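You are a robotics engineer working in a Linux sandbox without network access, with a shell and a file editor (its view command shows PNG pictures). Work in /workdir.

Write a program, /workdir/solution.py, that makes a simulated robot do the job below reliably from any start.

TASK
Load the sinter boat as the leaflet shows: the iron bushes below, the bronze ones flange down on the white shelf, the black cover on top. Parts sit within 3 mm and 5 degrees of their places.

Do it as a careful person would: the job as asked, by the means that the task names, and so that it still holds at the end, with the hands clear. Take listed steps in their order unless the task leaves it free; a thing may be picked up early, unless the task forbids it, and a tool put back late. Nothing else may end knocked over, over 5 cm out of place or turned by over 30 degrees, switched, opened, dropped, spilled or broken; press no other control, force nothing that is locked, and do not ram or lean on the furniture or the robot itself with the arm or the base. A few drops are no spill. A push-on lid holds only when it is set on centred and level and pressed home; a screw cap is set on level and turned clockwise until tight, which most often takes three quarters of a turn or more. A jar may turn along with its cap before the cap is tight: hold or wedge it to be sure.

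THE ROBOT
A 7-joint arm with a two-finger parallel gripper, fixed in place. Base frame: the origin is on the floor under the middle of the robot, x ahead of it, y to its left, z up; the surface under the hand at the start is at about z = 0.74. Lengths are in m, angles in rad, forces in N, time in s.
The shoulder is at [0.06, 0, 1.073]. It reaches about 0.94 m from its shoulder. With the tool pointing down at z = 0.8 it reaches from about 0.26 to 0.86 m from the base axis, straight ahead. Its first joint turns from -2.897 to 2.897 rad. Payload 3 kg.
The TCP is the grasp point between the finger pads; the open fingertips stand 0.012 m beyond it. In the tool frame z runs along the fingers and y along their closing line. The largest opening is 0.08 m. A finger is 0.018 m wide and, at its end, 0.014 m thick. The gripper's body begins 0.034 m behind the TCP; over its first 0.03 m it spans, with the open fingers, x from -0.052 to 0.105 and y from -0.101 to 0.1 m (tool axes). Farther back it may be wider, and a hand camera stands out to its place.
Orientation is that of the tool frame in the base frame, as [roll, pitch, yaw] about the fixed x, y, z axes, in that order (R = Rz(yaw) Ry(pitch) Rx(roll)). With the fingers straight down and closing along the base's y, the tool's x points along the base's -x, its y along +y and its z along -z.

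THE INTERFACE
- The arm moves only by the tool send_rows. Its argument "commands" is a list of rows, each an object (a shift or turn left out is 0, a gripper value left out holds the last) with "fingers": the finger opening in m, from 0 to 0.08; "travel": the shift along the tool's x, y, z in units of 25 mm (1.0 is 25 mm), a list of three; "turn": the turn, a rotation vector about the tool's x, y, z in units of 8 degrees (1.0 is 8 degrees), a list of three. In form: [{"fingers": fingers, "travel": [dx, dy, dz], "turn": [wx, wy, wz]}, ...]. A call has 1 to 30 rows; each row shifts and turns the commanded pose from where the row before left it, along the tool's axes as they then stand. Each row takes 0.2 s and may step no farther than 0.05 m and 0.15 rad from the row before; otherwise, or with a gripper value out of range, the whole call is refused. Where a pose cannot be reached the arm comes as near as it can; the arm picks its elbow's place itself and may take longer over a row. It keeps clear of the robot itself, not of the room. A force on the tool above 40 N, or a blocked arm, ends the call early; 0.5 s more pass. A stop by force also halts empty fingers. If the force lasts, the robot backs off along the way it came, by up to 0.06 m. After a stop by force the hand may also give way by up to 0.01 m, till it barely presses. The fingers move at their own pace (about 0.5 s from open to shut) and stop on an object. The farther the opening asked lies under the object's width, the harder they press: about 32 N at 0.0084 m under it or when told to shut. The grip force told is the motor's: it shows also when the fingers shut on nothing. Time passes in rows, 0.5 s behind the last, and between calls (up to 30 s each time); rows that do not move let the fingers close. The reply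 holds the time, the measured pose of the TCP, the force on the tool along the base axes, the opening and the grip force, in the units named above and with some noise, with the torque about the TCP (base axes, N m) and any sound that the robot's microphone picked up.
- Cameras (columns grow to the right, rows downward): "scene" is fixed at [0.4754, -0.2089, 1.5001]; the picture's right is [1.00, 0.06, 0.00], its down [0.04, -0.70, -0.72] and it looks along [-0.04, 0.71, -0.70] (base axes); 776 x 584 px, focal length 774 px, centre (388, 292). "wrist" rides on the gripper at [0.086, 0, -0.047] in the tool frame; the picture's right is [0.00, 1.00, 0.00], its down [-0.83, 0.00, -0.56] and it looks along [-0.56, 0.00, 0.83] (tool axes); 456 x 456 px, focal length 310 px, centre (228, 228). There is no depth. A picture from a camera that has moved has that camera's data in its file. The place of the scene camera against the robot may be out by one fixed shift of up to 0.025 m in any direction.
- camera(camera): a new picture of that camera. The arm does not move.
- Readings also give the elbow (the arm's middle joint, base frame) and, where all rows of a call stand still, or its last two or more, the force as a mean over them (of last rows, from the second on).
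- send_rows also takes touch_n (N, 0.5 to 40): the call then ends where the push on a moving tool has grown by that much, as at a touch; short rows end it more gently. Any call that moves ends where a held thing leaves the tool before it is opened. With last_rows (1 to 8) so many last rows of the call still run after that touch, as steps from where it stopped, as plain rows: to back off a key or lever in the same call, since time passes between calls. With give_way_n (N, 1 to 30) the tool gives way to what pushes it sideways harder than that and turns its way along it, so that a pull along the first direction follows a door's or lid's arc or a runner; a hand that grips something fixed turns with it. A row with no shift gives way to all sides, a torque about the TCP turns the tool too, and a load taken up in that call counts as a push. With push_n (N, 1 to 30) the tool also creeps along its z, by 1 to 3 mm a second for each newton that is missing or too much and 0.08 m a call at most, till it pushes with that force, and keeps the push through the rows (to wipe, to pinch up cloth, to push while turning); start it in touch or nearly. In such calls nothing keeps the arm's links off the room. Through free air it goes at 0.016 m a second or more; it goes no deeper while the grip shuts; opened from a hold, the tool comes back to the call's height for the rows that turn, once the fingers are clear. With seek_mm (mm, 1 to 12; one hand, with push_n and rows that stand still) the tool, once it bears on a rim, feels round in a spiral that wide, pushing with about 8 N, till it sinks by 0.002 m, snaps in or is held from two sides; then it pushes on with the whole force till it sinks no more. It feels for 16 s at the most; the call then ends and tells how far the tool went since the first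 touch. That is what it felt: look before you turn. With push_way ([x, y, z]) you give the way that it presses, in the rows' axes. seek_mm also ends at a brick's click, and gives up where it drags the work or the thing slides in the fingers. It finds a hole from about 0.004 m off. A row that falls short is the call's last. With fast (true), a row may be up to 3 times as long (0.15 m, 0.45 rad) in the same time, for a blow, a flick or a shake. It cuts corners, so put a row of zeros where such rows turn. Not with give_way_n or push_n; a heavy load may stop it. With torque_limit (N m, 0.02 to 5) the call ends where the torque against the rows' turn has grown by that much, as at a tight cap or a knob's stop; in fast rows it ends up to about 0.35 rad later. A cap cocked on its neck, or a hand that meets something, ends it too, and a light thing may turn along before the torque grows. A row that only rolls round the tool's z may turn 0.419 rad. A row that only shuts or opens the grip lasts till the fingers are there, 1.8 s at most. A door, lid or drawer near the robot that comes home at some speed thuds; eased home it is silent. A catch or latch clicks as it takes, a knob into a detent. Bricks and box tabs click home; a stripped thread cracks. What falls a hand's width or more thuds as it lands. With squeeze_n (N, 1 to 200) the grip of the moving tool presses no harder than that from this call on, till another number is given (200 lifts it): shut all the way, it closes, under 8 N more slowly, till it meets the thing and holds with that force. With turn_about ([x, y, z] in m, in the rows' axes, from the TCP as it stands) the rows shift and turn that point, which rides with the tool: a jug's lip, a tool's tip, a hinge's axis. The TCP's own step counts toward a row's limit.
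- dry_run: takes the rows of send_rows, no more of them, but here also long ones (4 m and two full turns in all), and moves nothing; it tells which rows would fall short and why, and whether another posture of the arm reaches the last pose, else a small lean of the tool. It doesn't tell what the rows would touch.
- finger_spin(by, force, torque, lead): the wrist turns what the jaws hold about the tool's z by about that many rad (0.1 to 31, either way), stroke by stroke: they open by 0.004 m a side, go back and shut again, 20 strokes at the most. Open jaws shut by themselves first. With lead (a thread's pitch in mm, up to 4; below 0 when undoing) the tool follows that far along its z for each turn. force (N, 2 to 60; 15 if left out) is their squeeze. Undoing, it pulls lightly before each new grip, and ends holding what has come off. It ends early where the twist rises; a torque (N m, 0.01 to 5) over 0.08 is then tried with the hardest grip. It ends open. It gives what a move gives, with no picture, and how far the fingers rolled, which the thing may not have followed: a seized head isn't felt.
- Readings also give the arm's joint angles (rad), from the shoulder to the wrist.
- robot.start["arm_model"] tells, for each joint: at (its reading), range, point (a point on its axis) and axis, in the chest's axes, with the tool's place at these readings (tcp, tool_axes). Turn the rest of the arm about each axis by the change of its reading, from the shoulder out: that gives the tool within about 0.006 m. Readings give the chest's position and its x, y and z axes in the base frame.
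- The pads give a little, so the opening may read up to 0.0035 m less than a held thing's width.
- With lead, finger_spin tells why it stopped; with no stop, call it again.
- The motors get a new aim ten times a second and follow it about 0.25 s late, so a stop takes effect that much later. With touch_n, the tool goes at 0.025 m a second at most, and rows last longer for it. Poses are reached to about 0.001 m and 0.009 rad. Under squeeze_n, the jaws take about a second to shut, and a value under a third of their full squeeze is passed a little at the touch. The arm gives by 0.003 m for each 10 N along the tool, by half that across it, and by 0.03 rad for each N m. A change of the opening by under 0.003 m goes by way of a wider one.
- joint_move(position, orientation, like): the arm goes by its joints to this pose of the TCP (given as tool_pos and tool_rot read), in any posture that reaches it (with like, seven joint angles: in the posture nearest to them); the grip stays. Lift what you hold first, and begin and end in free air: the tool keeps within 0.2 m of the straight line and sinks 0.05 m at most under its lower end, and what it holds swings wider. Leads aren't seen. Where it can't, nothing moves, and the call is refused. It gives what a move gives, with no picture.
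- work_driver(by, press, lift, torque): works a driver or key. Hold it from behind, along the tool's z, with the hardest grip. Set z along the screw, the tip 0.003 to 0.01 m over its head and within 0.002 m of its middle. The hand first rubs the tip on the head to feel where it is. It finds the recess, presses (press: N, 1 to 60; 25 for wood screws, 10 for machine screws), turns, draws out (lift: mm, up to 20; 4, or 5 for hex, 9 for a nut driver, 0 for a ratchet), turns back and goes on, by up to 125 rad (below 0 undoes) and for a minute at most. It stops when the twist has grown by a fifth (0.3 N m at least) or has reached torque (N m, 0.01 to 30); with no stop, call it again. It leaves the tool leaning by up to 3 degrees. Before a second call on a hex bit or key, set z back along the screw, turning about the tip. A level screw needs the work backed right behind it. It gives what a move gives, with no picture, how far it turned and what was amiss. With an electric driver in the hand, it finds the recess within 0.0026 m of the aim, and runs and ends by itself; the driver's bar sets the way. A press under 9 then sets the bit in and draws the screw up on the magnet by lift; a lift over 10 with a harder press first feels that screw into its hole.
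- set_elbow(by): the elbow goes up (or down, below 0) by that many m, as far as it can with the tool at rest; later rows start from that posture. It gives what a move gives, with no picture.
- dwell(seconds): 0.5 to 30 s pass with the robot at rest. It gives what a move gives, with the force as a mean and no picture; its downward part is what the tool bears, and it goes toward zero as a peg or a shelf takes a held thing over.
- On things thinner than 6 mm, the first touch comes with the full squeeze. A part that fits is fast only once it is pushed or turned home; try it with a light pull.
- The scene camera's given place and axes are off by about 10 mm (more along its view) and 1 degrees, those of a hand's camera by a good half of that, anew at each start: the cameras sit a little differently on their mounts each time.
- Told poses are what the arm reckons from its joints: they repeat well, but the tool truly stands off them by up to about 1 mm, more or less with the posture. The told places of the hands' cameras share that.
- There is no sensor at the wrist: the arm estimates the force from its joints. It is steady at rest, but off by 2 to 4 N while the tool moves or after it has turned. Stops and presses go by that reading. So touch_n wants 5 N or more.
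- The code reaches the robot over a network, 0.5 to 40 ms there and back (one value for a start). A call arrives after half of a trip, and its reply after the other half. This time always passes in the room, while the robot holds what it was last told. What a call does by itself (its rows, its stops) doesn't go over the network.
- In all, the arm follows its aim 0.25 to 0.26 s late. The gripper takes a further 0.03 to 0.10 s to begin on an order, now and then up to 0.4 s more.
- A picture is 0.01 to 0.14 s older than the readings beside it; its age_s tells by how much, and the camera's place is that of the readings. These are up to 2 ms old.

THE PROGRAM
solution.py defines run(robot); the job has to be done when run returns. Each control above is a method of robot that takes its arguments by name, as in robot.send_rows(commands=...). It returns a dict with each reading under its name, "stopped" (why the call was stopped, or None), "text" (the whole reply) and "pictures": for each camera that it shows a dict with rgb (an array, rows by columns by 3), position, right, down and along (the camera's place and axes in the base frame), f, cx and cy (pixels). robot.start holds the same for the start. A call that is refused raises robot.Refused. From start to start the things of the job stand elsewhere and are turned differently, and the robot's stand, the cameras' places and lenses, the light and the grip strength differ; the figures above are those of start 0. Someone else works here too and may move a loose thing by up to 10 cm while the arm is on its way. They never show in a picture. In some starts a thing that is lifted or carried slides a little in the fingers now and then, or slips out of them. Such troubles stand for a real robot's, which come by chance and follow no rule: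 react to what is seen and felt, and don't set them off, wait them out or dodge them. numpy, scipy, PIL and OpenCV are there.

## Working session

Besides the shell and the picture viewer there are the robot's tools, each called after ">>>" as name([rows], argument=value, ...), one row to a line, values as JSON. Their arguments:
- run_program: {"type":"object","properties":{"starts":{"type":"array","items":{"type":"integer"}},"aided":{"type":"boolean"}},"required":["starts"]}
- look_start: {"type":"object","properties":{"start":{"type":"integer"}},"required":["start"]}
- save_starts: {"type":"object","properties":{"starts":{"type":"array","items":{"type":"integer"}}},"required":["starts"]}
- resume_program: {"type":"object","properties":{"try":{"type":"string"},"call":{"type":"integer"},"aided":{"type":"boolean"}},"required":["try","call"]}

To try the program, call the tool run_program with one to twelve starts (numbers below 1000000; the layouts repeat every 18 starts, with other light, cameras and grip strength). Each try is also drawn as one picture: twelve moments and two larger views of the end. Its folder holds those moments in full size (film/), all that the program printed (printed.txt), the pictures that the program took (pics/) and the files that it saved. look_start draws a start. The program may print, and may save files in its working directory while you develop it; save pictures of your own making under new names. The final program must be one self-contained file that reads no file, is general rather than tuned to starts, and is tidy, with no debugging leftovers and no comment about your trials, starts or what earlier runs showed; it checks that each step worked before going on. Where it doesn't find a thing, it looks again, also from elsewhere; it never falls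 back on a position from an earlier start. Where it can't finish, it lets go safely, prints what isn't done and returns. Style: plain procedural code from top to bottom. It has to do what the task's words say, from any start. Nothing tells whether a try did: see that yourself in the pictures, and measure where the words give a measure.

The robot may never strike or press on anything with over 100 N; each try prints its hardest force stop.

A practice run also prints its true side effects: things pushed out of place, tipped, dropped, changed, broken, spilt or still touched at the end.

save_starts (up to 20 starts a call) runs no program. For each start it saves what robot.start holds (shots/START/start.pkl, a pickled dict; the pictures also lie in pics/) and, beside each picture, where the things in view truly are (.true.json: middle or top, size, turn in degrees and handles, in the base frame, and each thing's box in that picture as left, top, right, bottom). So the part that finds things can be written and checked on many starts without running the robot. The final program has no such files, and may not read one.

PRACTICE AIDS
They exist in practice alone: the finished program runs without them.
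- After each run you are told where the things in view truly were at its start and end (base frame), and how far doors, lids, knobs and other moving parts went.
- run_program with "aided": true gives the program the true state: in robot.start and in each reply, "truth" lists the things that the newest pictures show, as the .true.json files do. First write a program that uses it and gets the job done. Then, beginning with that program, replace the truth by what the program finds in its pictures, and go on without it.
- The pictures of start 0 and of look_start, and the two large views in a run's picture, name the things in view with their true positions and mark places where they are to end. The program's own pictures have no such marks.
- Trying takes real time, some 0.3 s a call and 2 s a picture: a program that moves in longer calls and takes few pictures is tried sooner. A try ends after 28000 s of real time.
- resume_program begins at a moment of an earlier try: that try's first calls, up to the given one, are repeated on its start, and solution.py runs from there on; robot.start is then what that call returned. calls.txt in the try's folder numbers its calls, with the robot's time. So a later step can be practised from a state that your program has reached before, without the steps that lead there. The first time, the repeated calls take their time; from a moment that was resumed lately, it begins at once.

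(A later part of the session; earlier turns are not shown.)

>>> run_program(starts=[6019,6023,6012,6013,6014,6015,6016,6017,6027,6025,6037,6041])

```text
start 6019: the program ran to its end; ended at 743 s after 293 calls; force stops 0; side effects: none; picture: runs/055_start6019/film.png
truly, at the start (base frame, m): long iron bush middle [0.75, 0.032, 0.752], turned 84.0 degrees; flanged bronze bush middle [0.765, 0.3, 0.751], turned -82.0 degrees; long iron bush middle [0.451, 0.098, 0.754], turned -179.0 degrees; flanged bronze bush middle [0.831, 0.1, 0.751], turned -174.0 degrees; long iron bush middle [0.742, -0.02, 0.754], turned -120.0 degrees; flanged bronze bush middle [0.612, 0.267, 0.757], turned 81.0 degrees; ceramic prop middle [0.712, -0.083, 0.77], turned -130.0 degrees; ceramic prop middle [0.419, -0.253, 0.77], turned -14.0 degrees; ceramic prop middle [0.679, -0.587, 0.77], turned -131.0 degrees; ceramic prop middle [0.727, -0.196, 0.77], turned 126.0 degrees; ceramic shelf middle [0.543, -0.436, 0.76], turned 156.0 degrees; graphite cover middle [0.714, -0.411, 0.758], turned -105.0 degrees; bush carrier tray middle [0.645, 0.148, 0.743], turned -4.0 degrees; sinter boat base middle [0.6, -0.135, 0.76], turned -90.0 degrees
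truly, at the end (base frame, m): long iron bush middle [0.6, -0.181, 0.774], turned 15.0 degrees; flanged bronze bush middle [0.6, -0.181, 0.823], turned 162.0 degrees; long iron bush middle [0.6, -0.135, 0.774], turned 166.0 degrees; flanged bronze bush middle [0.6, -0.089, 0.823], turned -62.0 degrees; long iron bush middle [0.6, -0.089, 0.774], turned -74.0 degrees; flanged bronze bush middle [0.6, -0.136, 0.823], turned 55.0 degrees; ceramic prop middle [0.6, -0.047, 0.79], turned -123.0 degrees; ceramic prop middle [0.601, -0.048, 0.842], turned 21.0 degrees; ceramic prop middle [0.6, -0.223, 0.842], turned 2.0 degrees; ceramic prop middle [0.601, -0.223, 0.79], turned 143.0 degrees; ceramic shelf middle [0.6, -0.135, 0.814], turned -90.0 degrees; graphite cover middle [0.6, -0.135, 0.86], turned -90.0 degrees; bush carrier tray middle [0.645, 0.148, 0.743], turned -4.0 degrees; sinter boat base middle [0.6, -0.135, 0.76], turned -90.0 degrees
Trouble: the bronze is not where it was
Done: all twelve parts were seen at their places.

start 6023: the program ran to its end; ended at 705 s after 309 calls; force stops 0; side effects: none; picture: runs/055_start6023/film.png
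truly, at the start (base frame, m): long iron bush middle [0.746, 0.055, 0.754], turned -164.0 degrees; flanged bronze bush middle [0.746, -0.205, 0.751], turned 7.0 degrees; long iron bush middle [0.643, 0.044, 0.76], turned -54.0 degrees; flanged bronze bush middle [0.819, 0.148, 0.751], turned 146.0 degrees; long iron bush middle [0.663, -0.054, 0.76], turned -130.0 degrees; flanged bronze bush middle [0.507, -0.128, 0.751], turned -87.0 degrees; ceramic prop middle [0.725, -0.379, 0.77], turned 21.0 degrees; ceramic prop middle [0.444, -0.233, 0.77], turned -176.0 degrees; ceramic prop middle [0.697, -0.321, 0.77], turned 106.0 degrees; ceramic prop middle [0.449, -0.377, 0.77], turned -165.0 degrees; ceramic shelf middle [0.523, -0.63, 0.758], turned 144.0 degrees; graphite cover middle [0.612, -0.508, 0.758], turned -66.0 degrees; sinter boat base middle [0.6, -0.235, 0.76], turned -90.0 degrees; plate rest middle [0.571, -0.526, 0.747], turned -66.0 degrees; bush carrier tray middle [0.635, 0.045, 0.743], turned 0.0 degrees
truly, at the end (base frame, m): long iron bush middle [0.6, -0.234, 0.774], turned -168.0 degrees; flanged bronze bush middle [0.6, -0.19, 0.823], turned 70.0 degrees; long iron bush middle [0.601, -0.189, 0.774], turned -58.0 degrees; flanged bronze bush middle [0.6, -0.236, 0.823], turned 135.0 degrees; long iron bush middle [0.601, -0.281, 0.774], turned -125.0 degrees; flanged bronze bush middle [0.601, -0.282, 0.823], turned -12.0 degrees; ceramic prop middle [0.6, -0.147, 0.842], turned 21.0 degrees; ceramic prop middle [0.6, -0.146, 0.79], turned -144.0 degrees; ceramic prop middle [0.6, -0.323, 0.842], turned 44.0 degrees; ceramic prop middle [0.601, -0.323, 0.79], turned -121.0 degrees; ceramic shelf middle [0.601, -0.235, 0.814],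 turned -90.0 degrees; graphite cover middle [0.599, -0.235, 0.86], turned -90.0 degrees; sinter boat base middle [0.6, -0.235, 0.76], turned -90.0 degrees; plate rest middle [0.572, -0.525, 0.747], turned -66.0 degrees; bush carrier tray middle [0.635, 0.045, 0.743], turned 0.0 degrees
Trouble: a move stopped: stopped in row 7: the held thing left the tool; the commanded pose is now the measured one
Trouble: a move stopped: stopped in row 30: the held thing left the tool; the commanded pose is now the measured one
Done: all twelve parts were seen at their places.

start 6012: the program ran to its end; ended at 516 s after 251 calls; force stops 0; side effects: none; picture: runs/055_start6012/film.png
truly, at the start (base frame, m): long iron bush middle [0.301, 0.507, 0.754], turned 37.0 degrees; flanged bronze bush middle [0.245, 0.765, 0.757], turned -21.0 degrees; long iron bush middle [0.136, 0.719, 0.754], turned -171.0 degrees; flanged bronze bush middle [0.32, 0.807, 0.757], turned -138.0 degrees; long iron bush middle [0.043, 0.746, 0.754], turned -136.0 degrees; flanged bronze bush middle [0.229, 0.832, 0.757], turned 62.0 degrees; ceramic prop middle [0.439, 0.681, 0.77], turned 99.0 degrees; ceramic prop middle [0.638, 0.206, 0.77], turned -131.0 degrees; ceramic prop middle [0.777, 0.225, 0.77], turned -113.0 degrees; ceramic prop middle [0.365, 0.456, 0.77], turned 94.0 degrees; ceramic shelf middle [0.569, 0.616, 0.75], turned -19.0 degrees; graphite cover middle [0.687, 0.376, 0.758], turned -48.0 degrees
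truly, at the end (base frame, m): long iron bush middle [0.481, 0.509, 0.774], turned 18.0 degrees; flanged bronze bush middle [0.449, 0.542, 0.823], turned -65.0 degrees; long iron bush middle [0.416, 0.574, 0.774], turned 150.0 degrees; flanged bronze bush middle [0.417, 0.575, 0.823], turned 105.0 degrees; long iron bush middle [0.449, 0.542, 0.774], turned 178.0 degrees; flanged bronze bush middle [0.482, 0.509, 0.823], turned 119.0 degrees; ceramic prop middle [0.387, 0.604, 0.79], turned 83.0 degrees; ceramic prop middle [0.388, 0.604, 0.842], turned -106.0 degrees; ceramic prop middle [0.512, 0.479, 0.842], turned -85.0 degrees; ceramic prop middle [0.511, 0.479, 0.79], turned 82.0 degrees; ceramic shelf middle [0.449, 0.542, 0.814], turned -45.0 degrees; graphite cover middle [0.45, 0.541, 0.86], turned -45.0 degrees
Trouble: the bronze is not where it was
Done: all twelve parts were seen at their places.

start 6013: the program ran to its end; ended at 627 s after 298 calls; force stops 0; side effects: none; picture: runs/055_start6013/film.png
truly, at the start (base frame, m): long iron bush middle [0.739, 0.222, 0.76], turned -149.0 degrees; flanged bronze bush middle [0.785, 0.353, 0.754], turned 26.0 degrees; long iron bush middle [0.844, 0.401, 0.754], turned -24.0 degrees; flanged bronze bush middle [0.766, 0.048, 0.751], turned -87.0 degrees; long iron bush middle [0.45, 0.239, 0.754], turned 33.0 degrees; flanged bronze bush middle [0.65, 0.202, 0.757], turned 51.0 degrees; ceramic prop middle [0.493, 0.114, 0.77], turned -160.0 degrees; ceramic prop middle [0.518, 0.068, 0.77], turned -145.0 degrees; ceramic prop middle [0.491, -0.097, 0.77], turned 144.0 degrees; ceramic prop middle [0.557, -0.262, 0.77], turned -154.0 degrees; ceramic shelf middle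 [0.694, -0.389, 0.76], turned 91.0 degrees; graphite cover middle [0.758, -0.276, 0.758], turned -81.0 degrees; sinter boat base middle [0.65, 0.015, 0.76], turned -90.0 degrees; bush carrier tray middle [0.685, 0.295, 0.743], turned 0.0 degrees
truly, at the end (base frame, m): long iron bush middle [0.65, 0.015, 0.774], turned -166.0 degrees; flanged bronze bush middle [0.648, -0.033, 0.823], turned -65.0 degrees; long iron bush middle [0.649, -0.031, 0.774], turned -137.0 degrees; flanged bronze bush middle [0.649, 0.06, 0.823], turned -152.0 degrees; long iron bush middle [0.65, 0.061, 0.774], turned 15.0 degrees; flanged bronze bush middle [0.649, 0.013, 0.823], turned 2.0 degrees; ceramic prop middle [0.649, -0.073, 0.79], turned -175.0 degrees; ceramic prop middle [0.65, 0.103, 0.79], turned -153.0 degrees; ceramic prop middle [0.649, 0.102, 0.842], turned 157.0 degrees; ceramic prop middle [0.65, -0.074, 0.842], turned -126.0 degrees; ceramic shelf middle [0.649, 0.014, 0.814], turned 90.0 degrees; graphite cover middle [0.65, 0.015, 0.86], turned -90.0 degrees; sinter boat base middle [0.65, 0.015, 0.76], turned -90.0 degrees; bush carrier tray middle [0.685, 0.295, 0.743], turned 0.0 degrees
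Trouble: a move stopped: stopped in row 9: the held thing left the tool; the commanded pose is now the measured one
Trouble: a move stopped: stopped in row 7: the held thing left the tool; the commanded pose is now the measured one
Trouble: a move stopped: stopped in row 8: the held thing left the tool; the commanded pose is now the measured one
Done: all twelve parts were seen at their places.

start 6014: the program ran to its end; ended at 601 s after 282 calls; force stops 0; side effects: none; picture: runs/055_start6014/film.png
truly, at the start (base frame, m): long iron bush middle [0.237, 0.747, 0.76], turned -70.0 degrees; flanged bronze bush middle [0.461, 0.54, 0.751], turned -5.0 degrees; long iron bush middle [0.527, 0.611, 0.754], turned -114.0 degrees; flanged bronze bush middle [0.282, 0.711, 0.757], turned -2.0 degrees; long iron bush middle [0.371, 0.328, 0.754], turned 34.0 degrees; flanged bronze bush middle [0.645, 0.562, 0.751], turned -76.0 degrees; ceramic prop middle [0.601, 0.271, 0.77], turned 67.0 degrees; ceramic prop middle [0.815, 0.127, 0.77], turned -111.0 degrees; ceramic prop middle [0.643, 0.297, 0.77], turned 56.0 degrees; ceramic prop middle [0.451, 0.335, 0.77], turned 114.0 degrees; ceramic shelf middle [0.73, 0.062, 0.75], turned 126.0 degrees; graphite cover middle [0.838, 0.338, 0.758], turned -50.0 degrees
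truly, at the end (base frame, m): long iron bush middle [0.522, 0.467, 0.774], turned -101.0 degrees; flanged bronze bush middle [0.522, 0.468, 0.823], turned 17.0 degrees; long iron bush middle [0.588, 0.402, 0.774], turned -121.0 degrees; flanged bronze bush middle [0.555, 0.435, 0.823], turned -30.0 degrees; long iron bush middle [0.556, 0.434, 0.774], turned 32.0 degrees; flanged bronze bush middle [0.587, 0.403, 0.823], turned -15.0 degrees; ceramic prop middle [0.617, 0.373, 0.842], turned 85.0 degrees; ceramic prop middle [0.617, 0.373, 0.79], turned -76.0 degrees; ceramic prop middle [0.492, 0.497, 0.842], turned 120.0 degrees; ceramic prop middle [0.493, 0.497, 0.79], turned 120.0 degrees; ceramic shelf middle [0.555, 0.435, 0.814], turned 135.0 degrees; graphite cover middle [0.554, 0.436, 0.86], turned -45.0 degrees
Trouble: the bronze is not where it was
Trouble: the bronze is not where it was
Done: all twelve parts were seen at their places.

start 6015: the program ran to its end; ended at 615 s after 281 calls; force stops 0; side effects: none; picture: runs/055_start6015/film.png
truly, at the start (base frame, m): long iron bush middle [0.821, 0.131, 0.754], turned -15.0 degrees; flanged bronze bush middle [0.777, 0.269, 0.756], turned -18.0 degrees; long iron bush middle [0.67, 0.451, 0.76], turned 66.0 degrees; flanged bronze bush middle [0.503, 0.154, 0.751], turned 161.0 degrees; long iron bush middle [0.83, 0.303, 0.754], turned -157.0 degrees; flanged bronze bush middle [0.712, 0.504, 0.754], turned 32.0 degrees; ceramic prop middle [0.774, -0.056, 0.77], turned -162.0 degrees; ceramic prop middle [0.554, -0.228, 0.77], turned -120.0 degrees; ceramic prop middle [0.463, -0.038, 0.77], turned 35.0 degrees; ceramic prop middle [0.658, -0.366, 0.77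], turned 42.0 degrees; ceramic shelf middle [0.705, -0.227, 0.764], turned -72.0 degrees; graphite cover middle [0.791, -0.2, 0.758], turned -72.0 degrees
truly, at the end (base frame, m): long iron bush middle [0.651, 0.019, 0.774], turned -88.0 degrees; flanged bronze bush middle [0.652, 0.019, 0.823], turned 15.0 degrees; ceramic prop middle [0.652, 0.153, 0.842], turned -95.0 degrees; ceramic prop middle [0.651, -0.023, 0.79], turned 41.0 degrees; ceramic prop middle [0.651, -0.023, 0.842], turned 74.0 degrees; ceramic shelf middle [0.652, 0.065, 0.814], turned -90.0 degrees; graphite cover middle [0.652, 0.065, 0.86], turned -90.0 degrees
Trouble: a move stopped: stopped in row 19: the held thing left the tool; the commanded pose is now the measured one
Trouble: a move stopped: stopped in row 18: the held thing left the tool; the commanded pose is now the measured one
Done: all twelve parts were seen at their places.

start 6016: the program ran to its end; ended at 632 s after 294 calls; force stops 0; side effects: none; picture: runs/055_start6016/film.png
truly, at the start (base frame, m): long iron bush middle [0.43, 0.118, 0.754], turned -27.0 degrees; flanged bronze bush middle [0.625, 0.14, 0.755], turned -98.0 degrees; long iron bush middle [0.635, 0.38, 0.76], turned -54.0 degrees; flanged bronze bush middle [0.7, 0.007, 0.751], turned 13.0 degrees; long iron bush middle [0.747, 0.277, 0.76], turned -156.0 degrees; flanged bronze bush middle [0.61, 0.311, 0.755], turned -144.0 degrees; ceramic prop middle [0.762, -0.04, 0.77], turned 85.0 degrees; ceramic prop middle [0.743, -0.081, 0.77], turned -70.0 degrees; ceramic prop middle [0.581, -0.279, 0.77], turned 80.0 degrees; ceramic prop middle [0.505, -0.439, 0.77], turned 152.0 degrees; ceramic shelf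 middle [0.448, -0.263, 0.75], turned 124.0 degrees; graphite cover middle [0.745, -0.293, 0.758], turned -89.0 degrees; sinter boat base middle [0.6, -0.035, 0.76], turned -90.0 degrees; plate rest middle [0.7, -0.294, 0.747], turned -89.0 degrees
truly, at the end (base frame, m): long iron bush middle [0.6, 0.01, 0.774], turned -45.0 degrees; flanged bronze bush middle [0.6, -0.082, 0.823], turned 83.0 degrees; long iron bush middle [0.6, -0.081, 0.774], turned -87.0 degrees; flanged bronze bush middle [0.6, -0.036, 0.823], turned -88.0 degrees; long iron bush middle [0.6, -0.036, 0.774], turned -178.0 degrees; flanged bronze bush middle [0.6, 0.01, 0.823], turned 125.0 degrees; ceramic prop middle [0.6, -0.122, 0.842], turned 172.0 degrees; ceramic prop middle [0.6, 0.053, 0.79], turned -3.0 degrees; ceramic prop middle [0.6, -0.123, 0.79], turned 100.0 degrees; ceramic prop middle [0.6, 0.054, 0.842], turned -163.0 degrees; ceramic shelf middle [0.6, -0.035, 0.814], turned 90.0 degrees; graphite cover middle [0.6, -0.035, 0.86], turned -90.0 degrees; sinter boat base middle [0.6, -0.035, 0.76], turned -90.0 degrees; plate rest middle [0.7, -0.294, 0.747], turned -89.0 degrees
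Trouble: a move stopped: stopped in row 8: the held thing left the tool; the commanded pose is now the measured one
Trouble: a move stopped: stopped in row 8: the held thing left the tool; the commanded pose is now the measured one
Trouble: a move stopped: stopped in row 8: the held thing left the tool; the commanded pose is now the measured one
Done: all twelve parts were seen at their places.

start 6017: the program ran to its end; ended at 493 s after 240 calls; force stops 0; side effects: none; picture: runs/055_start6017/film.png
truly, at the start (base frame, m): long iron bush middle [0.812, -0.134, 0.754], turned 116.0 degrees; flanged bronze bush middle [0.65, 0.16, 0.755], turned 70.0 degrees; long iron bush middle [0.48, 0.133, 0.754], turned 124.0 degrees; flanged bronze bush middle [0.717, 0.107, 0.751], turned 140.0 degrees; long iron bush middle [0.767, 0.034, 0.754], turned -144.0 degrees; flanged bronze bush middle [0.803, 0.148, 0.751], turned -174.0 degrees; ceramic prop middle [0.541, 0.014, 0.77], turned 86.0 degrees; ceramic prop middle [0.754, -0.042, 0.77], turned 116.0 degrees; ceramic prop middle [0.547, -0.17, 0.77], turned 33.0 degrees; ceramic prop middle [0.496, -0.424, 0.77], turned -131.0 degrees; ceramic shelf middle [0.71, -0.308, 0.764], turned -101.0 degrees; graphite cover middle [0.799, -0.326, 0.758], turned -101.0 degrees; bush carrier tray middle [0.705, 0.285, 0.743], turned -9.0 degrees; sinter boat base middle [0.65, -0.035, 0.76], turned -90.0 degrees
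truly, at the end (base frame, m): long iron bush middle [0.65, -0.035, 0.774], turned -159.0 degrees; flanged bronze bush middle [0.649, -0.082, 0.823], turned -114.0 degrees; long iron bush middle [0.65, -0.08, 0.774], turned 107.0 degrees; flanged bronze bush middle [0.649, -0.036, 0.823], turned 146.0 degrees; long iron bush middle [0.65, 0.011, 0.774], turned -147.0 degrees; flanged bronze bush middle [0.65, 0.01, 0.823], turned -110.0 degrees; ceramic prop middle [0.649, -0.122, 0.842], turned 145.0 degrees; ceramic prop middle [0.649, -0.123, 0.79], turned 120.0 degrees; ceramic prop middle [0.65, 0.053, 0.79], turned 53.0 degrees; ceramic prop middle [0.65, 0.053, 0.842], turned -87.0 degrees; ceramic shelf middle [0.649, -0.036, 0.814], turned -90.0 degrees; graphite cover middle [0.65, -0.035, 0.86], turned -91.0 degrees; bush carrier tray middle [0.705, 0.285, 0.743], turned -9.0 degrees; sinter boat base middle [0.65, -0.035, 0.76], turned -90.0 degrees
Done: all twelve parts were seen at their places.

start 6027: the program ran to its end; ended at 672 s after 271 calls; force stops 0; side effects: none; picture: runs/055_start6027/film.png
truly, at the start (base frame, m): long iron bush middle [0.373, 0.15, 0.754], turned -5.0 degrees; flanged bronze bush middle [0.572, 0.233, 0.757], turned 147.0 degrees; long iron bush middle [0.566, 0.412, 0.754], turned 139.0 degrees; flanged bronze bush middle [0.8, 0.249, 0.751], turned 9.0 degrees; long iron bush middle [0.691, 0.221, 0.76], turned 109.0 degrees; flanged bronze bush middle [0.719, -0.032, 0.751], turned 31.0 degrees; ceramic prop middle [0.481, -0.393, 0.77], turned -90.0 degrees; ceramic prop middle [0.656, -0.218, 0.77], turned 169.0 degrees; ceramic prop middle [0.52, -0.415, 0.77], turned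 -177.0 degrees; ceramic prop middle [0.907, -0.288, 0.77], turned 50.0 degrees; ceramic shelf middle [0.49, -0.007, 0.75], turned -92.0 degrees; graphite cover middle [0.728, -0.318, 0.758], turned -89.0 degrees; sinter boat base middle [0.6, -0.035, 0.76], turned -90.0 degrees; plate rest middle [0.683, -0.319, 0.747], turned -89.0 degrees; leaflet middle [0.9, -0.007, 0.873], turned -88.0 degrees; bush carrier tray middle [0.631, 0.239, 0.743], turned -2.0 degrees
truly, at the end (base frame, m): long iron bush middle [0.6, -0.036, 0.774], turned -31.0 degrees; flanged bronze bush middle [0.6, -0.036, 0.823], turned 123.0 degrees; long iron bush middle [0.6, -0.082, 0.774], turned 101.0 degrees; flanged bronze bush middle [0.6, -0.082, 0.823], turned 110.0 degrees; long iron bush middle [0.6, 0.01, 0.774], turned 90.0 degrees; flanged bronze bush middle [0.599, 0.01, 0.823], turned -27.0 degrees; ceramic prop middle [0.6, -0.123, 0.79], turned -2.0 degrees; ceramic prop middle [0.6, 0.053, 0.79], turned -171.0 degrees; ceramic prop middle [0.6, 0.052, 0.842], turned -135.0 degrees; ceramic prop middle [0.6, -0.123, 0.842], turned -35.0 degrees; ceramic shelf middle [0.6, -0.036, 0.814], turned -90.0 degrees; graphite cover middle [0.6, -0.036, 0.86], turned -90.0 degrees; sinter boat base middle [0.6, -0.036, 0.76], turned -90.0 degrees; plate rest middle [0.682, -0.319, 0.747], turned -89.0 degrees; leaflet middle [0.9, -0.007, 0.873], turned -88.0 degrees; bush carrier tray middle [0.631, 0.239, 0.743], turned -2.0 degrees
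Done: all twelve parts were seen at their places.

start 6025: the program ran to its end; ended at 516 s after 241 calls; force stops 0; side effects: none; picture: runs/055_start6025/film.png
truly, at the start (base frame, m): long iron bush middle [0.82, -0.042, 0.754], turned -137.0 degrees; flanged bronze bush middle [0.675, 0.335, 0.757], turned 86.0 degrees; long iron bush middle [0.473, 0.117, 0.754], turned -158.0 degrees; flanged bronze bush middle [0.85, 0.406, 0.751], turned 46.0 degrees; long iron bush middle [0.8, 0.077, 0.754], turned -131.0 degrees; flanged bronze bush middle [0.503, 0.176, 0.751], turned -106.0 degrees; ceramic prop middle [0.528, 0.017, 0.77], turned 112.0 degrees; ceramic prop middle [0.55, -0.197, 0.77], turned -5.0 degrees; ceramic prop middle [0.605, -0.212, 0.77], turned -62.0 degrees; ceramic prop middle [0.478, 0.011, 0.77], turned 142.0 degrees; ceramic shelf middle [0.561, -0.38, 0.75], turned 123.0 degrees; graphite cover middle [0.797, -0.216, 0.758], turned -90.0 degrees
truly, at the end (base frame, m): long iron bush middle [0.651, -0.031, 0.774], turned -45.0 degrees; flanged bronze bush middle [0.65, 0.06, 0.823], turned 57.0 degrees; long iron bush middle [0.65, 0.015, 0.774], turned -173.0 degrees; flanged bronze bush middle [0.651, -0.032, 0.823], turned -72.0 degrees; long iron bush middle [0.651, 0.061, 0.774], turned -62.0 degrees; flanged bronze bush middle [0.651, 0.013, 0.823], turned -128.0 degrees; ceramic prop middle [0.65, 0.102, 0.79], turned 155.0 degrees; ceramic prop middle [0.65, 0.102, 0.842], turned 47.0 degrees; ceramic prop middle [0.651, -0.074, 0.842], turned -41.0 degrees; ceramic prop middle [0.65, -0.074, 0.79], turned 140.0 degrees; ceramic shelf middle [0.65, 0.014, 0.814], turned 90.0 degrees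; graphite cover middle [0.651, 0.014, 0.86], turned -90.0 degrees
Done: all twelve parts were seen at their places.

start 6037: the program ran to its end; ended at 680 s after 279 calls; force stops 0; side effects: none; picture: runs/055_start6037/film.png
truly, at the start (base frame, m): long iron bush middle [0.75, 0.032, 0.752], turned 84.0 degrees; flanged bronze bush middle [0.765, 0.3, 0.751], turned -82.0 degrees; long iron bush middle [0.451, 0.098, 0.754], turned -179.0 degrees; flanged bronze bush middle [0.831, 0.1, 0.751], turned -174.0 degrees; long iron bush middle [0.742, -0.02, 0.754], turned -120.0 degrees; flanged bronze bush middle [0.612, 0.267, 0.757], turned 81.0 degrees; ceramic prop middle [0.712, -0.083, 0.77], turned -130.0 degrees; ceramic prop middle [0.419, -0.253, 0.77], turned -14.0 degrees; ceramic prop middle [0.679, -0.587, 0.77], turned -131.0 degrees; ceramic prop middle [0.727, -0.196, 0.77], turned 126.0 degrees; ceramic shelf middle [0.543, -0.436, 0.76], turned 156.0 degrees; graphite cover middle [0.714, -0.411, 0.758], turned -105.0 degrees; sinter boat base middle [0.6, -0.135, 0.76], turned -90.0 degrees
truly, at the end (base frame, m): long iron bush middle [0.6, -0.181, 0.774], turned 15.0 degrees; flanged bronze bush middle [0.602, -0.135, 0.823], turned -105.0 degrees; long iron bush middle [0.601, -0.135, 0.774], turned 166.0 degrees; flanged bronze bush middle [0.601, -0.182, 0.823], turned -61.0 degrees; long iron bush middle [0.601, -0.089, 0.774], turned -74.0 degrees; flanged bronze bush middle [0.601, -0.089, 0.823], turned 55.0 degrees; ceramic prop middle [0.601, -0.047, 0.79], turned -123.0 degrees; ceramic prop middle [0.601, -0.048, 0.842], turned 21.0 degrees; ceramic prop middle [0.601, -0.223, 0.842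], turned -178.0 degrees; ceramic prop middle [0.601, -0.223, 0.79], turned 143.0 degrees; ceramic shelf middle [0.601, -0.135, 0.814], turned -90.0 degrees; graphite cover middle [0.601, -0.135, 0.86], turned -90.0 degrees; sinter boat base middle [0.6, -0.135, 0.76], turned -90.0 degrees
Done: all twelve parts were seen at their places.

start 6041: the program ran to its end; ended at 601 s after 269 calls; force stops 0; side effects: none; picture: runs/055_start6041/film.png
truly, at the start (base frame, m): long iron bush middle [0.746, 0.055, 0.754], turned -164.0 degrees; flanged bronze bush middle [0.746, -0.205, 0.751], turned 7.0 degrees; long iron bush middle [0.643, 0.044, 0.76], turned -54.0 degrees; flanged bronze bush middle [0.819, 0.148, 0.751], turned 146.0 degrees; long iron bush middle [0.663, -0.054, 0.76], turned -130.0 degrees; flanged bronze bush middle [0.507, -0.128, 0.751], turned -87.0 degrees; ceramic prop middle [0.725, -0.379, 0.77], turned 21.0 degrees; ceramic prop middle [0.444, -0.233, 0.77], turned -176.0 degrees; ceramic prop middle [0.697, -0.321, 0.77], turned 106.0 degrees; ceramic prop middle [0.449, -0.377, 0.77], turned -165.0 degrees; ceramic shelf middle [0.523, -0.63, 0.758], turned 144.0 degrees; graphite cover middle [0.612, -0.508, 0.758], turned -66.0 degrees; bush carrier tray middle [0.635, 0.045, 0.743], turned 0.0 degrees
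truly, at the end (base frame, m): long iron bush middle [0.601, -0.188, 0.774], turned -168.0 degrees; flanged bronze bush middle [0.601, -0.282, 0.823], turned 69.0 degrees; long iron bush middle [0.601, -0.235, 0.774], turned -58.0 degrees; flanged bronze bush middle [0.601, -0.236, 0.823], turned 135.0 degrees; long iron bush middle [0.601, -0.281, 0.774], turned -125.0 degrees; flanged bronze bush middle [0.601, -0.19, 0.823], turned -12.0 degrees; ceramic prop middle [0.601, -0.323, 0.842], turned 21.0 degrees; ceramic prop middle [0.601, -0.147, 0.79], turned -145.0 degrees; ceramic prop middle [0.601, -0.323, 0.79], turned 133.0 degrees; ceramic prop middle [0.601, -0.148, 0.842], turned -121.0 degrees; ceramic shelf middle [0.601, -0.236, 0.814], turned -90.0 degrees; graphite cover middle [0.601, -0.235, 0.86], turned -90.0 degrees; bush carrier tray middle [0.635, 0.045, 0.743], turned 0.0 degrees
Done: all twelve parts were seen at their places.
```

```bash
cd /workdir; cmp solution.py final_v9.py && echo same; ls runs/055_start6015; ls runs/055_start6015/film; ls runs/055_start6015/pics | tail -8; tail -40 runs/055_start6015/printed.txt
```

```text
same
calls.txt
film
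film.png
pics
printed.txt
solution.py
00_0s.png
01_25s.png
02_41s.png
03_77s.png
04_152s.png
05_181s.png
06_226s.png
07_271s.png
08_338s.png
09_427s.png
10_503s.png
11_615s.png
305_wrist.json
305_wrist.png
311_wrist.json
311_wrist.png
317_wrist.json
317_wrist.png
319_wrist.json
319_wrist.png
Trouble: a move stopped: stopped in row 19: the held thing left the tool; the commanded pose is now the measured one
Trouble: a move stopped: stopped in row 18: the held thing left the tool; the commanded pose is now the measured one
Done: all twelve parts were seen at their places.
```

View /workdir/runs/055_start6015/film.png

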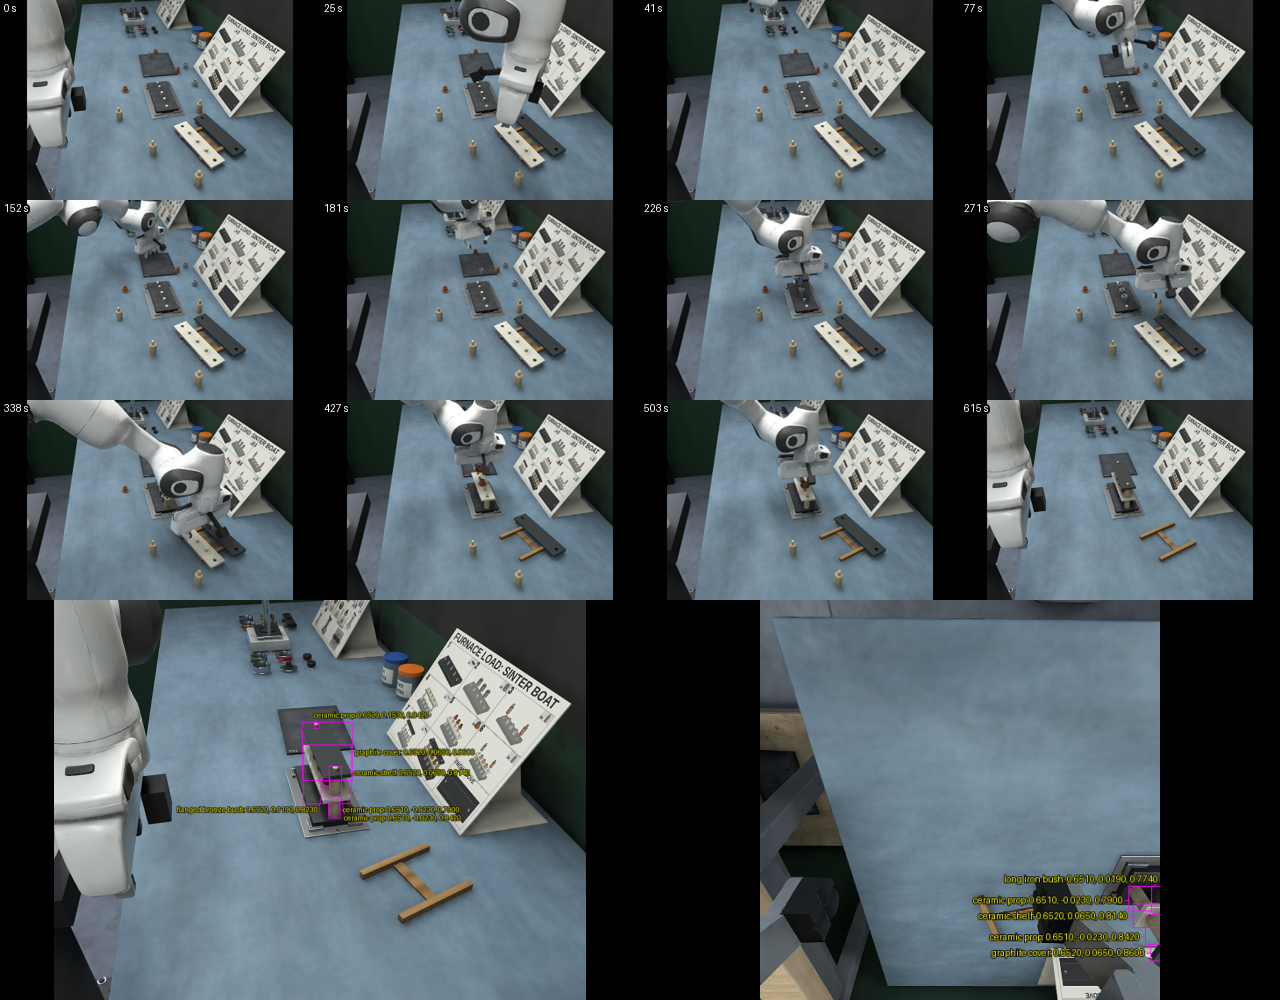

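```bash
cd /workdir; cat t73.py; ls runs/055_start6015/pics | grep png | tr '\n' ' '; python3 t73.py runs/055_start6015 280 320
```

```text
from dev import *
import os
def pics(d):
    out=[]
    for f in sorted(glob.glob(d+'/pics/*_wrist.png')):
        j=json.load(open(f[:-4]+'.json')); j['rgb']=cv2.imread(f)[...,::-1].copy(); out.append((int(os.path.basename(f)[:3]),j))
    return out
if __name__=='__main__':
    P=pics(sys.argv[1]); a,b=int(sys.argv[2]),int(sys.argv[3])
    ims=[]
    for n,j in P:
        if a<=n<=b:
            im=j['rgb'].copy(); cv2.putText(im,str(n),(5,20),0,0.7,(255,255,0),2); ims.append(im); print(n,j['position'],j['along'])
    sheet(ims,3)
000_scene.png 000_wrist.png 003_wrist.png 005_wrist.png 008_wrist.png 010_wrist.png 013_wrist.png 015_wrist.png 018_wrist.png 020_wrist.png 023_wrist.png 025_wrist.png 028_wrist.png 030_wrist.png 033_wrist.png 036_wrist.png 038_wrist.png 041_wrist.png 044_wrist.png 046_wrist.png 049_wrist.png 052_wrist.png 054_wrist.png 057_wrist.png 059_wrist.png 062_wrist.png 064_wrist.png 074_wrist.png 076_wrist.png 079_wrist.png 082_wrist.png 084_wrist.png 090_wrist.png 097_wrist.png 099_wrist.png 101_wrist.png 107_wrist.png 114_wrist.png 116_wrist.png 119_wrist.png 125_wrist.png 131_wrist.png 133_wrist.png 136_wrist.png 142_wrist.png 149_wrist.png 151_wrist.png 154_wrist.png 159_wrist.png 166_wrist.png 168_wrist.png 170_wrist.png 172_wrist.png 174_wrist.png 177_wrist.png 182_wrist.png 189_wrist.png 191_wrist.png 193_wrist.png 195_wrist.png 201_wrist.png 207_wrist.png 209_wrist.png 212_wrist.png 214_wrist.png 220_wrist.png 226_wrist.png 228_wrist.png 230_wrist.png 233_wrist.png 241_wrist.png 243_wrist.png 246_wrist.png 248_wrist.png 250_wrist.png 255_wrist.png 262_wrist.png 264_wrist.png 266_wrist.png 273_wrist.png 279_wrist.png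 281_wrist.png 283_wrist.png 289_wrist.png 295_wrist.png 297_wrist.png 299_wrist.png 301_wrist.png 303_wrist.png 305_wrist.png 311_wrist.png 317_wrist.png 319_wrist.png 281 [0.6372, -0.3999, 0.9627] [0.2031, 0.3281, -0.9226]
283 [0.6138, -0.4395, 0.8765] [0.2939, 0.4779, -0.8278]
289 [0.6517, -0.1093, 0.9251] [-0.0027, 0.5586, -0.8294]
295 [0.6512, -0.1097, 0.9475] [0.0045, 0.5568, -0.8306]
297 [0.6575, 0.0218, 1.0516] [-0.0476, 0.3846, -0.9218]
299 [0.6529, 0.1176, 0.9734] [-0.003, 0.5582, -0.8297]
301 [0.6526, -0.0587, 0.9731] [-0.0029, 0.5582, -0.8297]
303 [0.8088, -0.2475, 1.0029] [-0.1221, 0.3658, -0.9227]
305 [0.8193, -0.281, 0.8615] [-0.1743, 0.5339, -0.8274]
311 [0.653, -0.021, 0.9495] [0.0006, 0.562, -0.8272]
317 [0.6525, -0.0214, 0.9646] [0.0009, 0.5619, -0.8272]
319 [0.6518, 0.0145, 1.1054] [0.0021, 0.3883, -0.9215]
```

View /workdir/v/a.png

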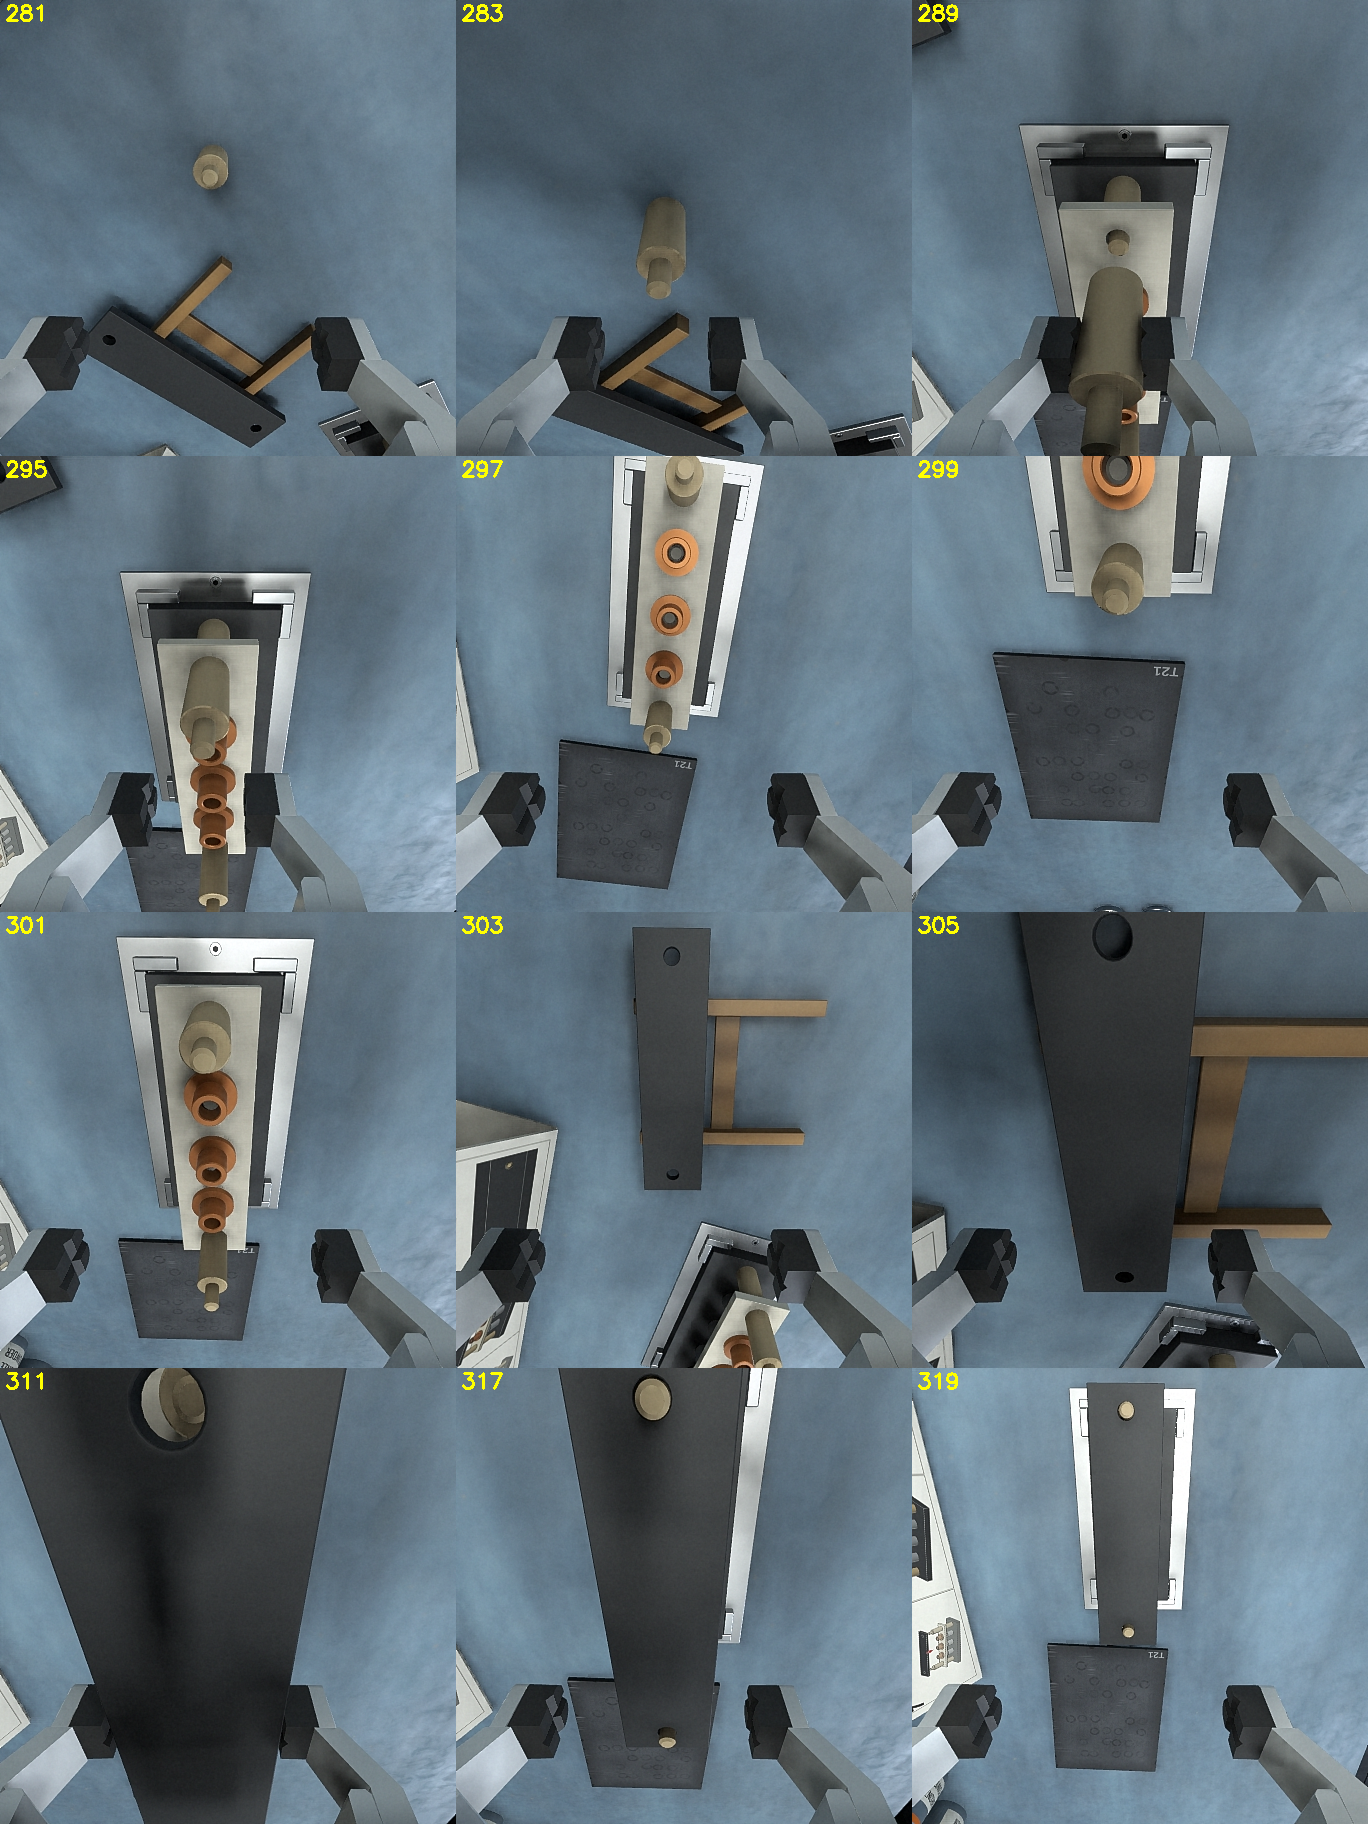

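```bash
cd /workdir; python3 t73.py runs/055_start6015 189 195
```

```text
189 [0.652, -0.0227, 0.9126] [0.0028, 0.5628, -0.8266]
191 [0.6524, 0.0144, 1.0528] [0.0045, 0.3884, -0.9214]
193 [0.5175, 0.116, 0.9446] [-0.1278, 0.3686, -0.9208]
195 [0.5332, 0.0741, 0.8632] [-0.19, 0.53, -0.8264]
```

View /workdir/v/a.png

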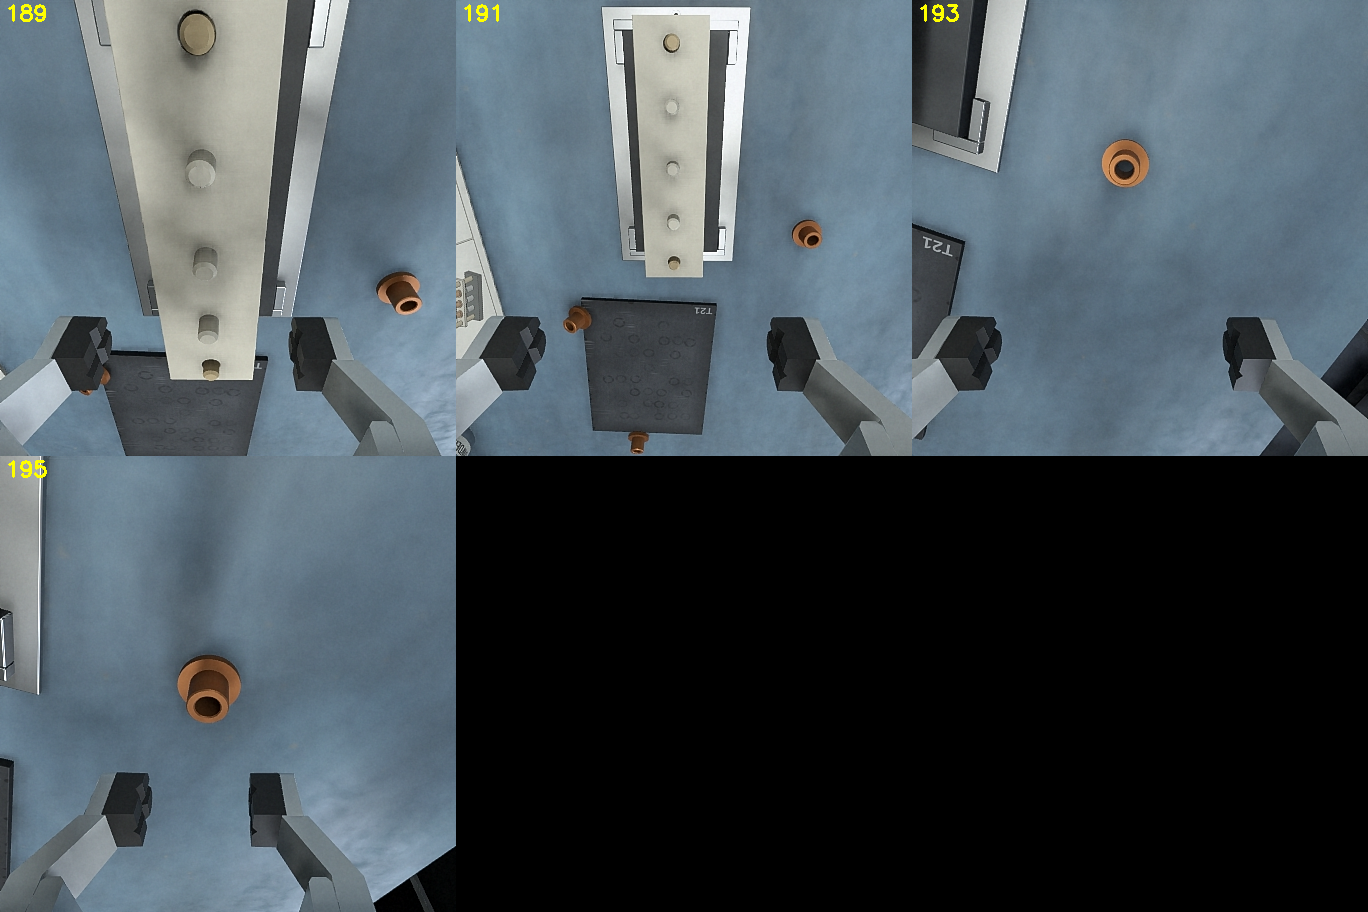

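```bash
cd /workdir; python3 t73.py runs/055_start6015 166 172
```

```text
166 [0.6514, -0.1073, 0.8943] [0.0028, 0.5626, -0.8267]
168 [0.6562, 0.022, 1.0] [-0.043, 0.3843, -0.9222]
170 [0.6527, 0.1181, 0.9205] [-0.0096, 0.5596, -0.8288]
172 [0.6521, -0.0582, 0.9211] [-0.0037, 0.5603, -0.8284]
```

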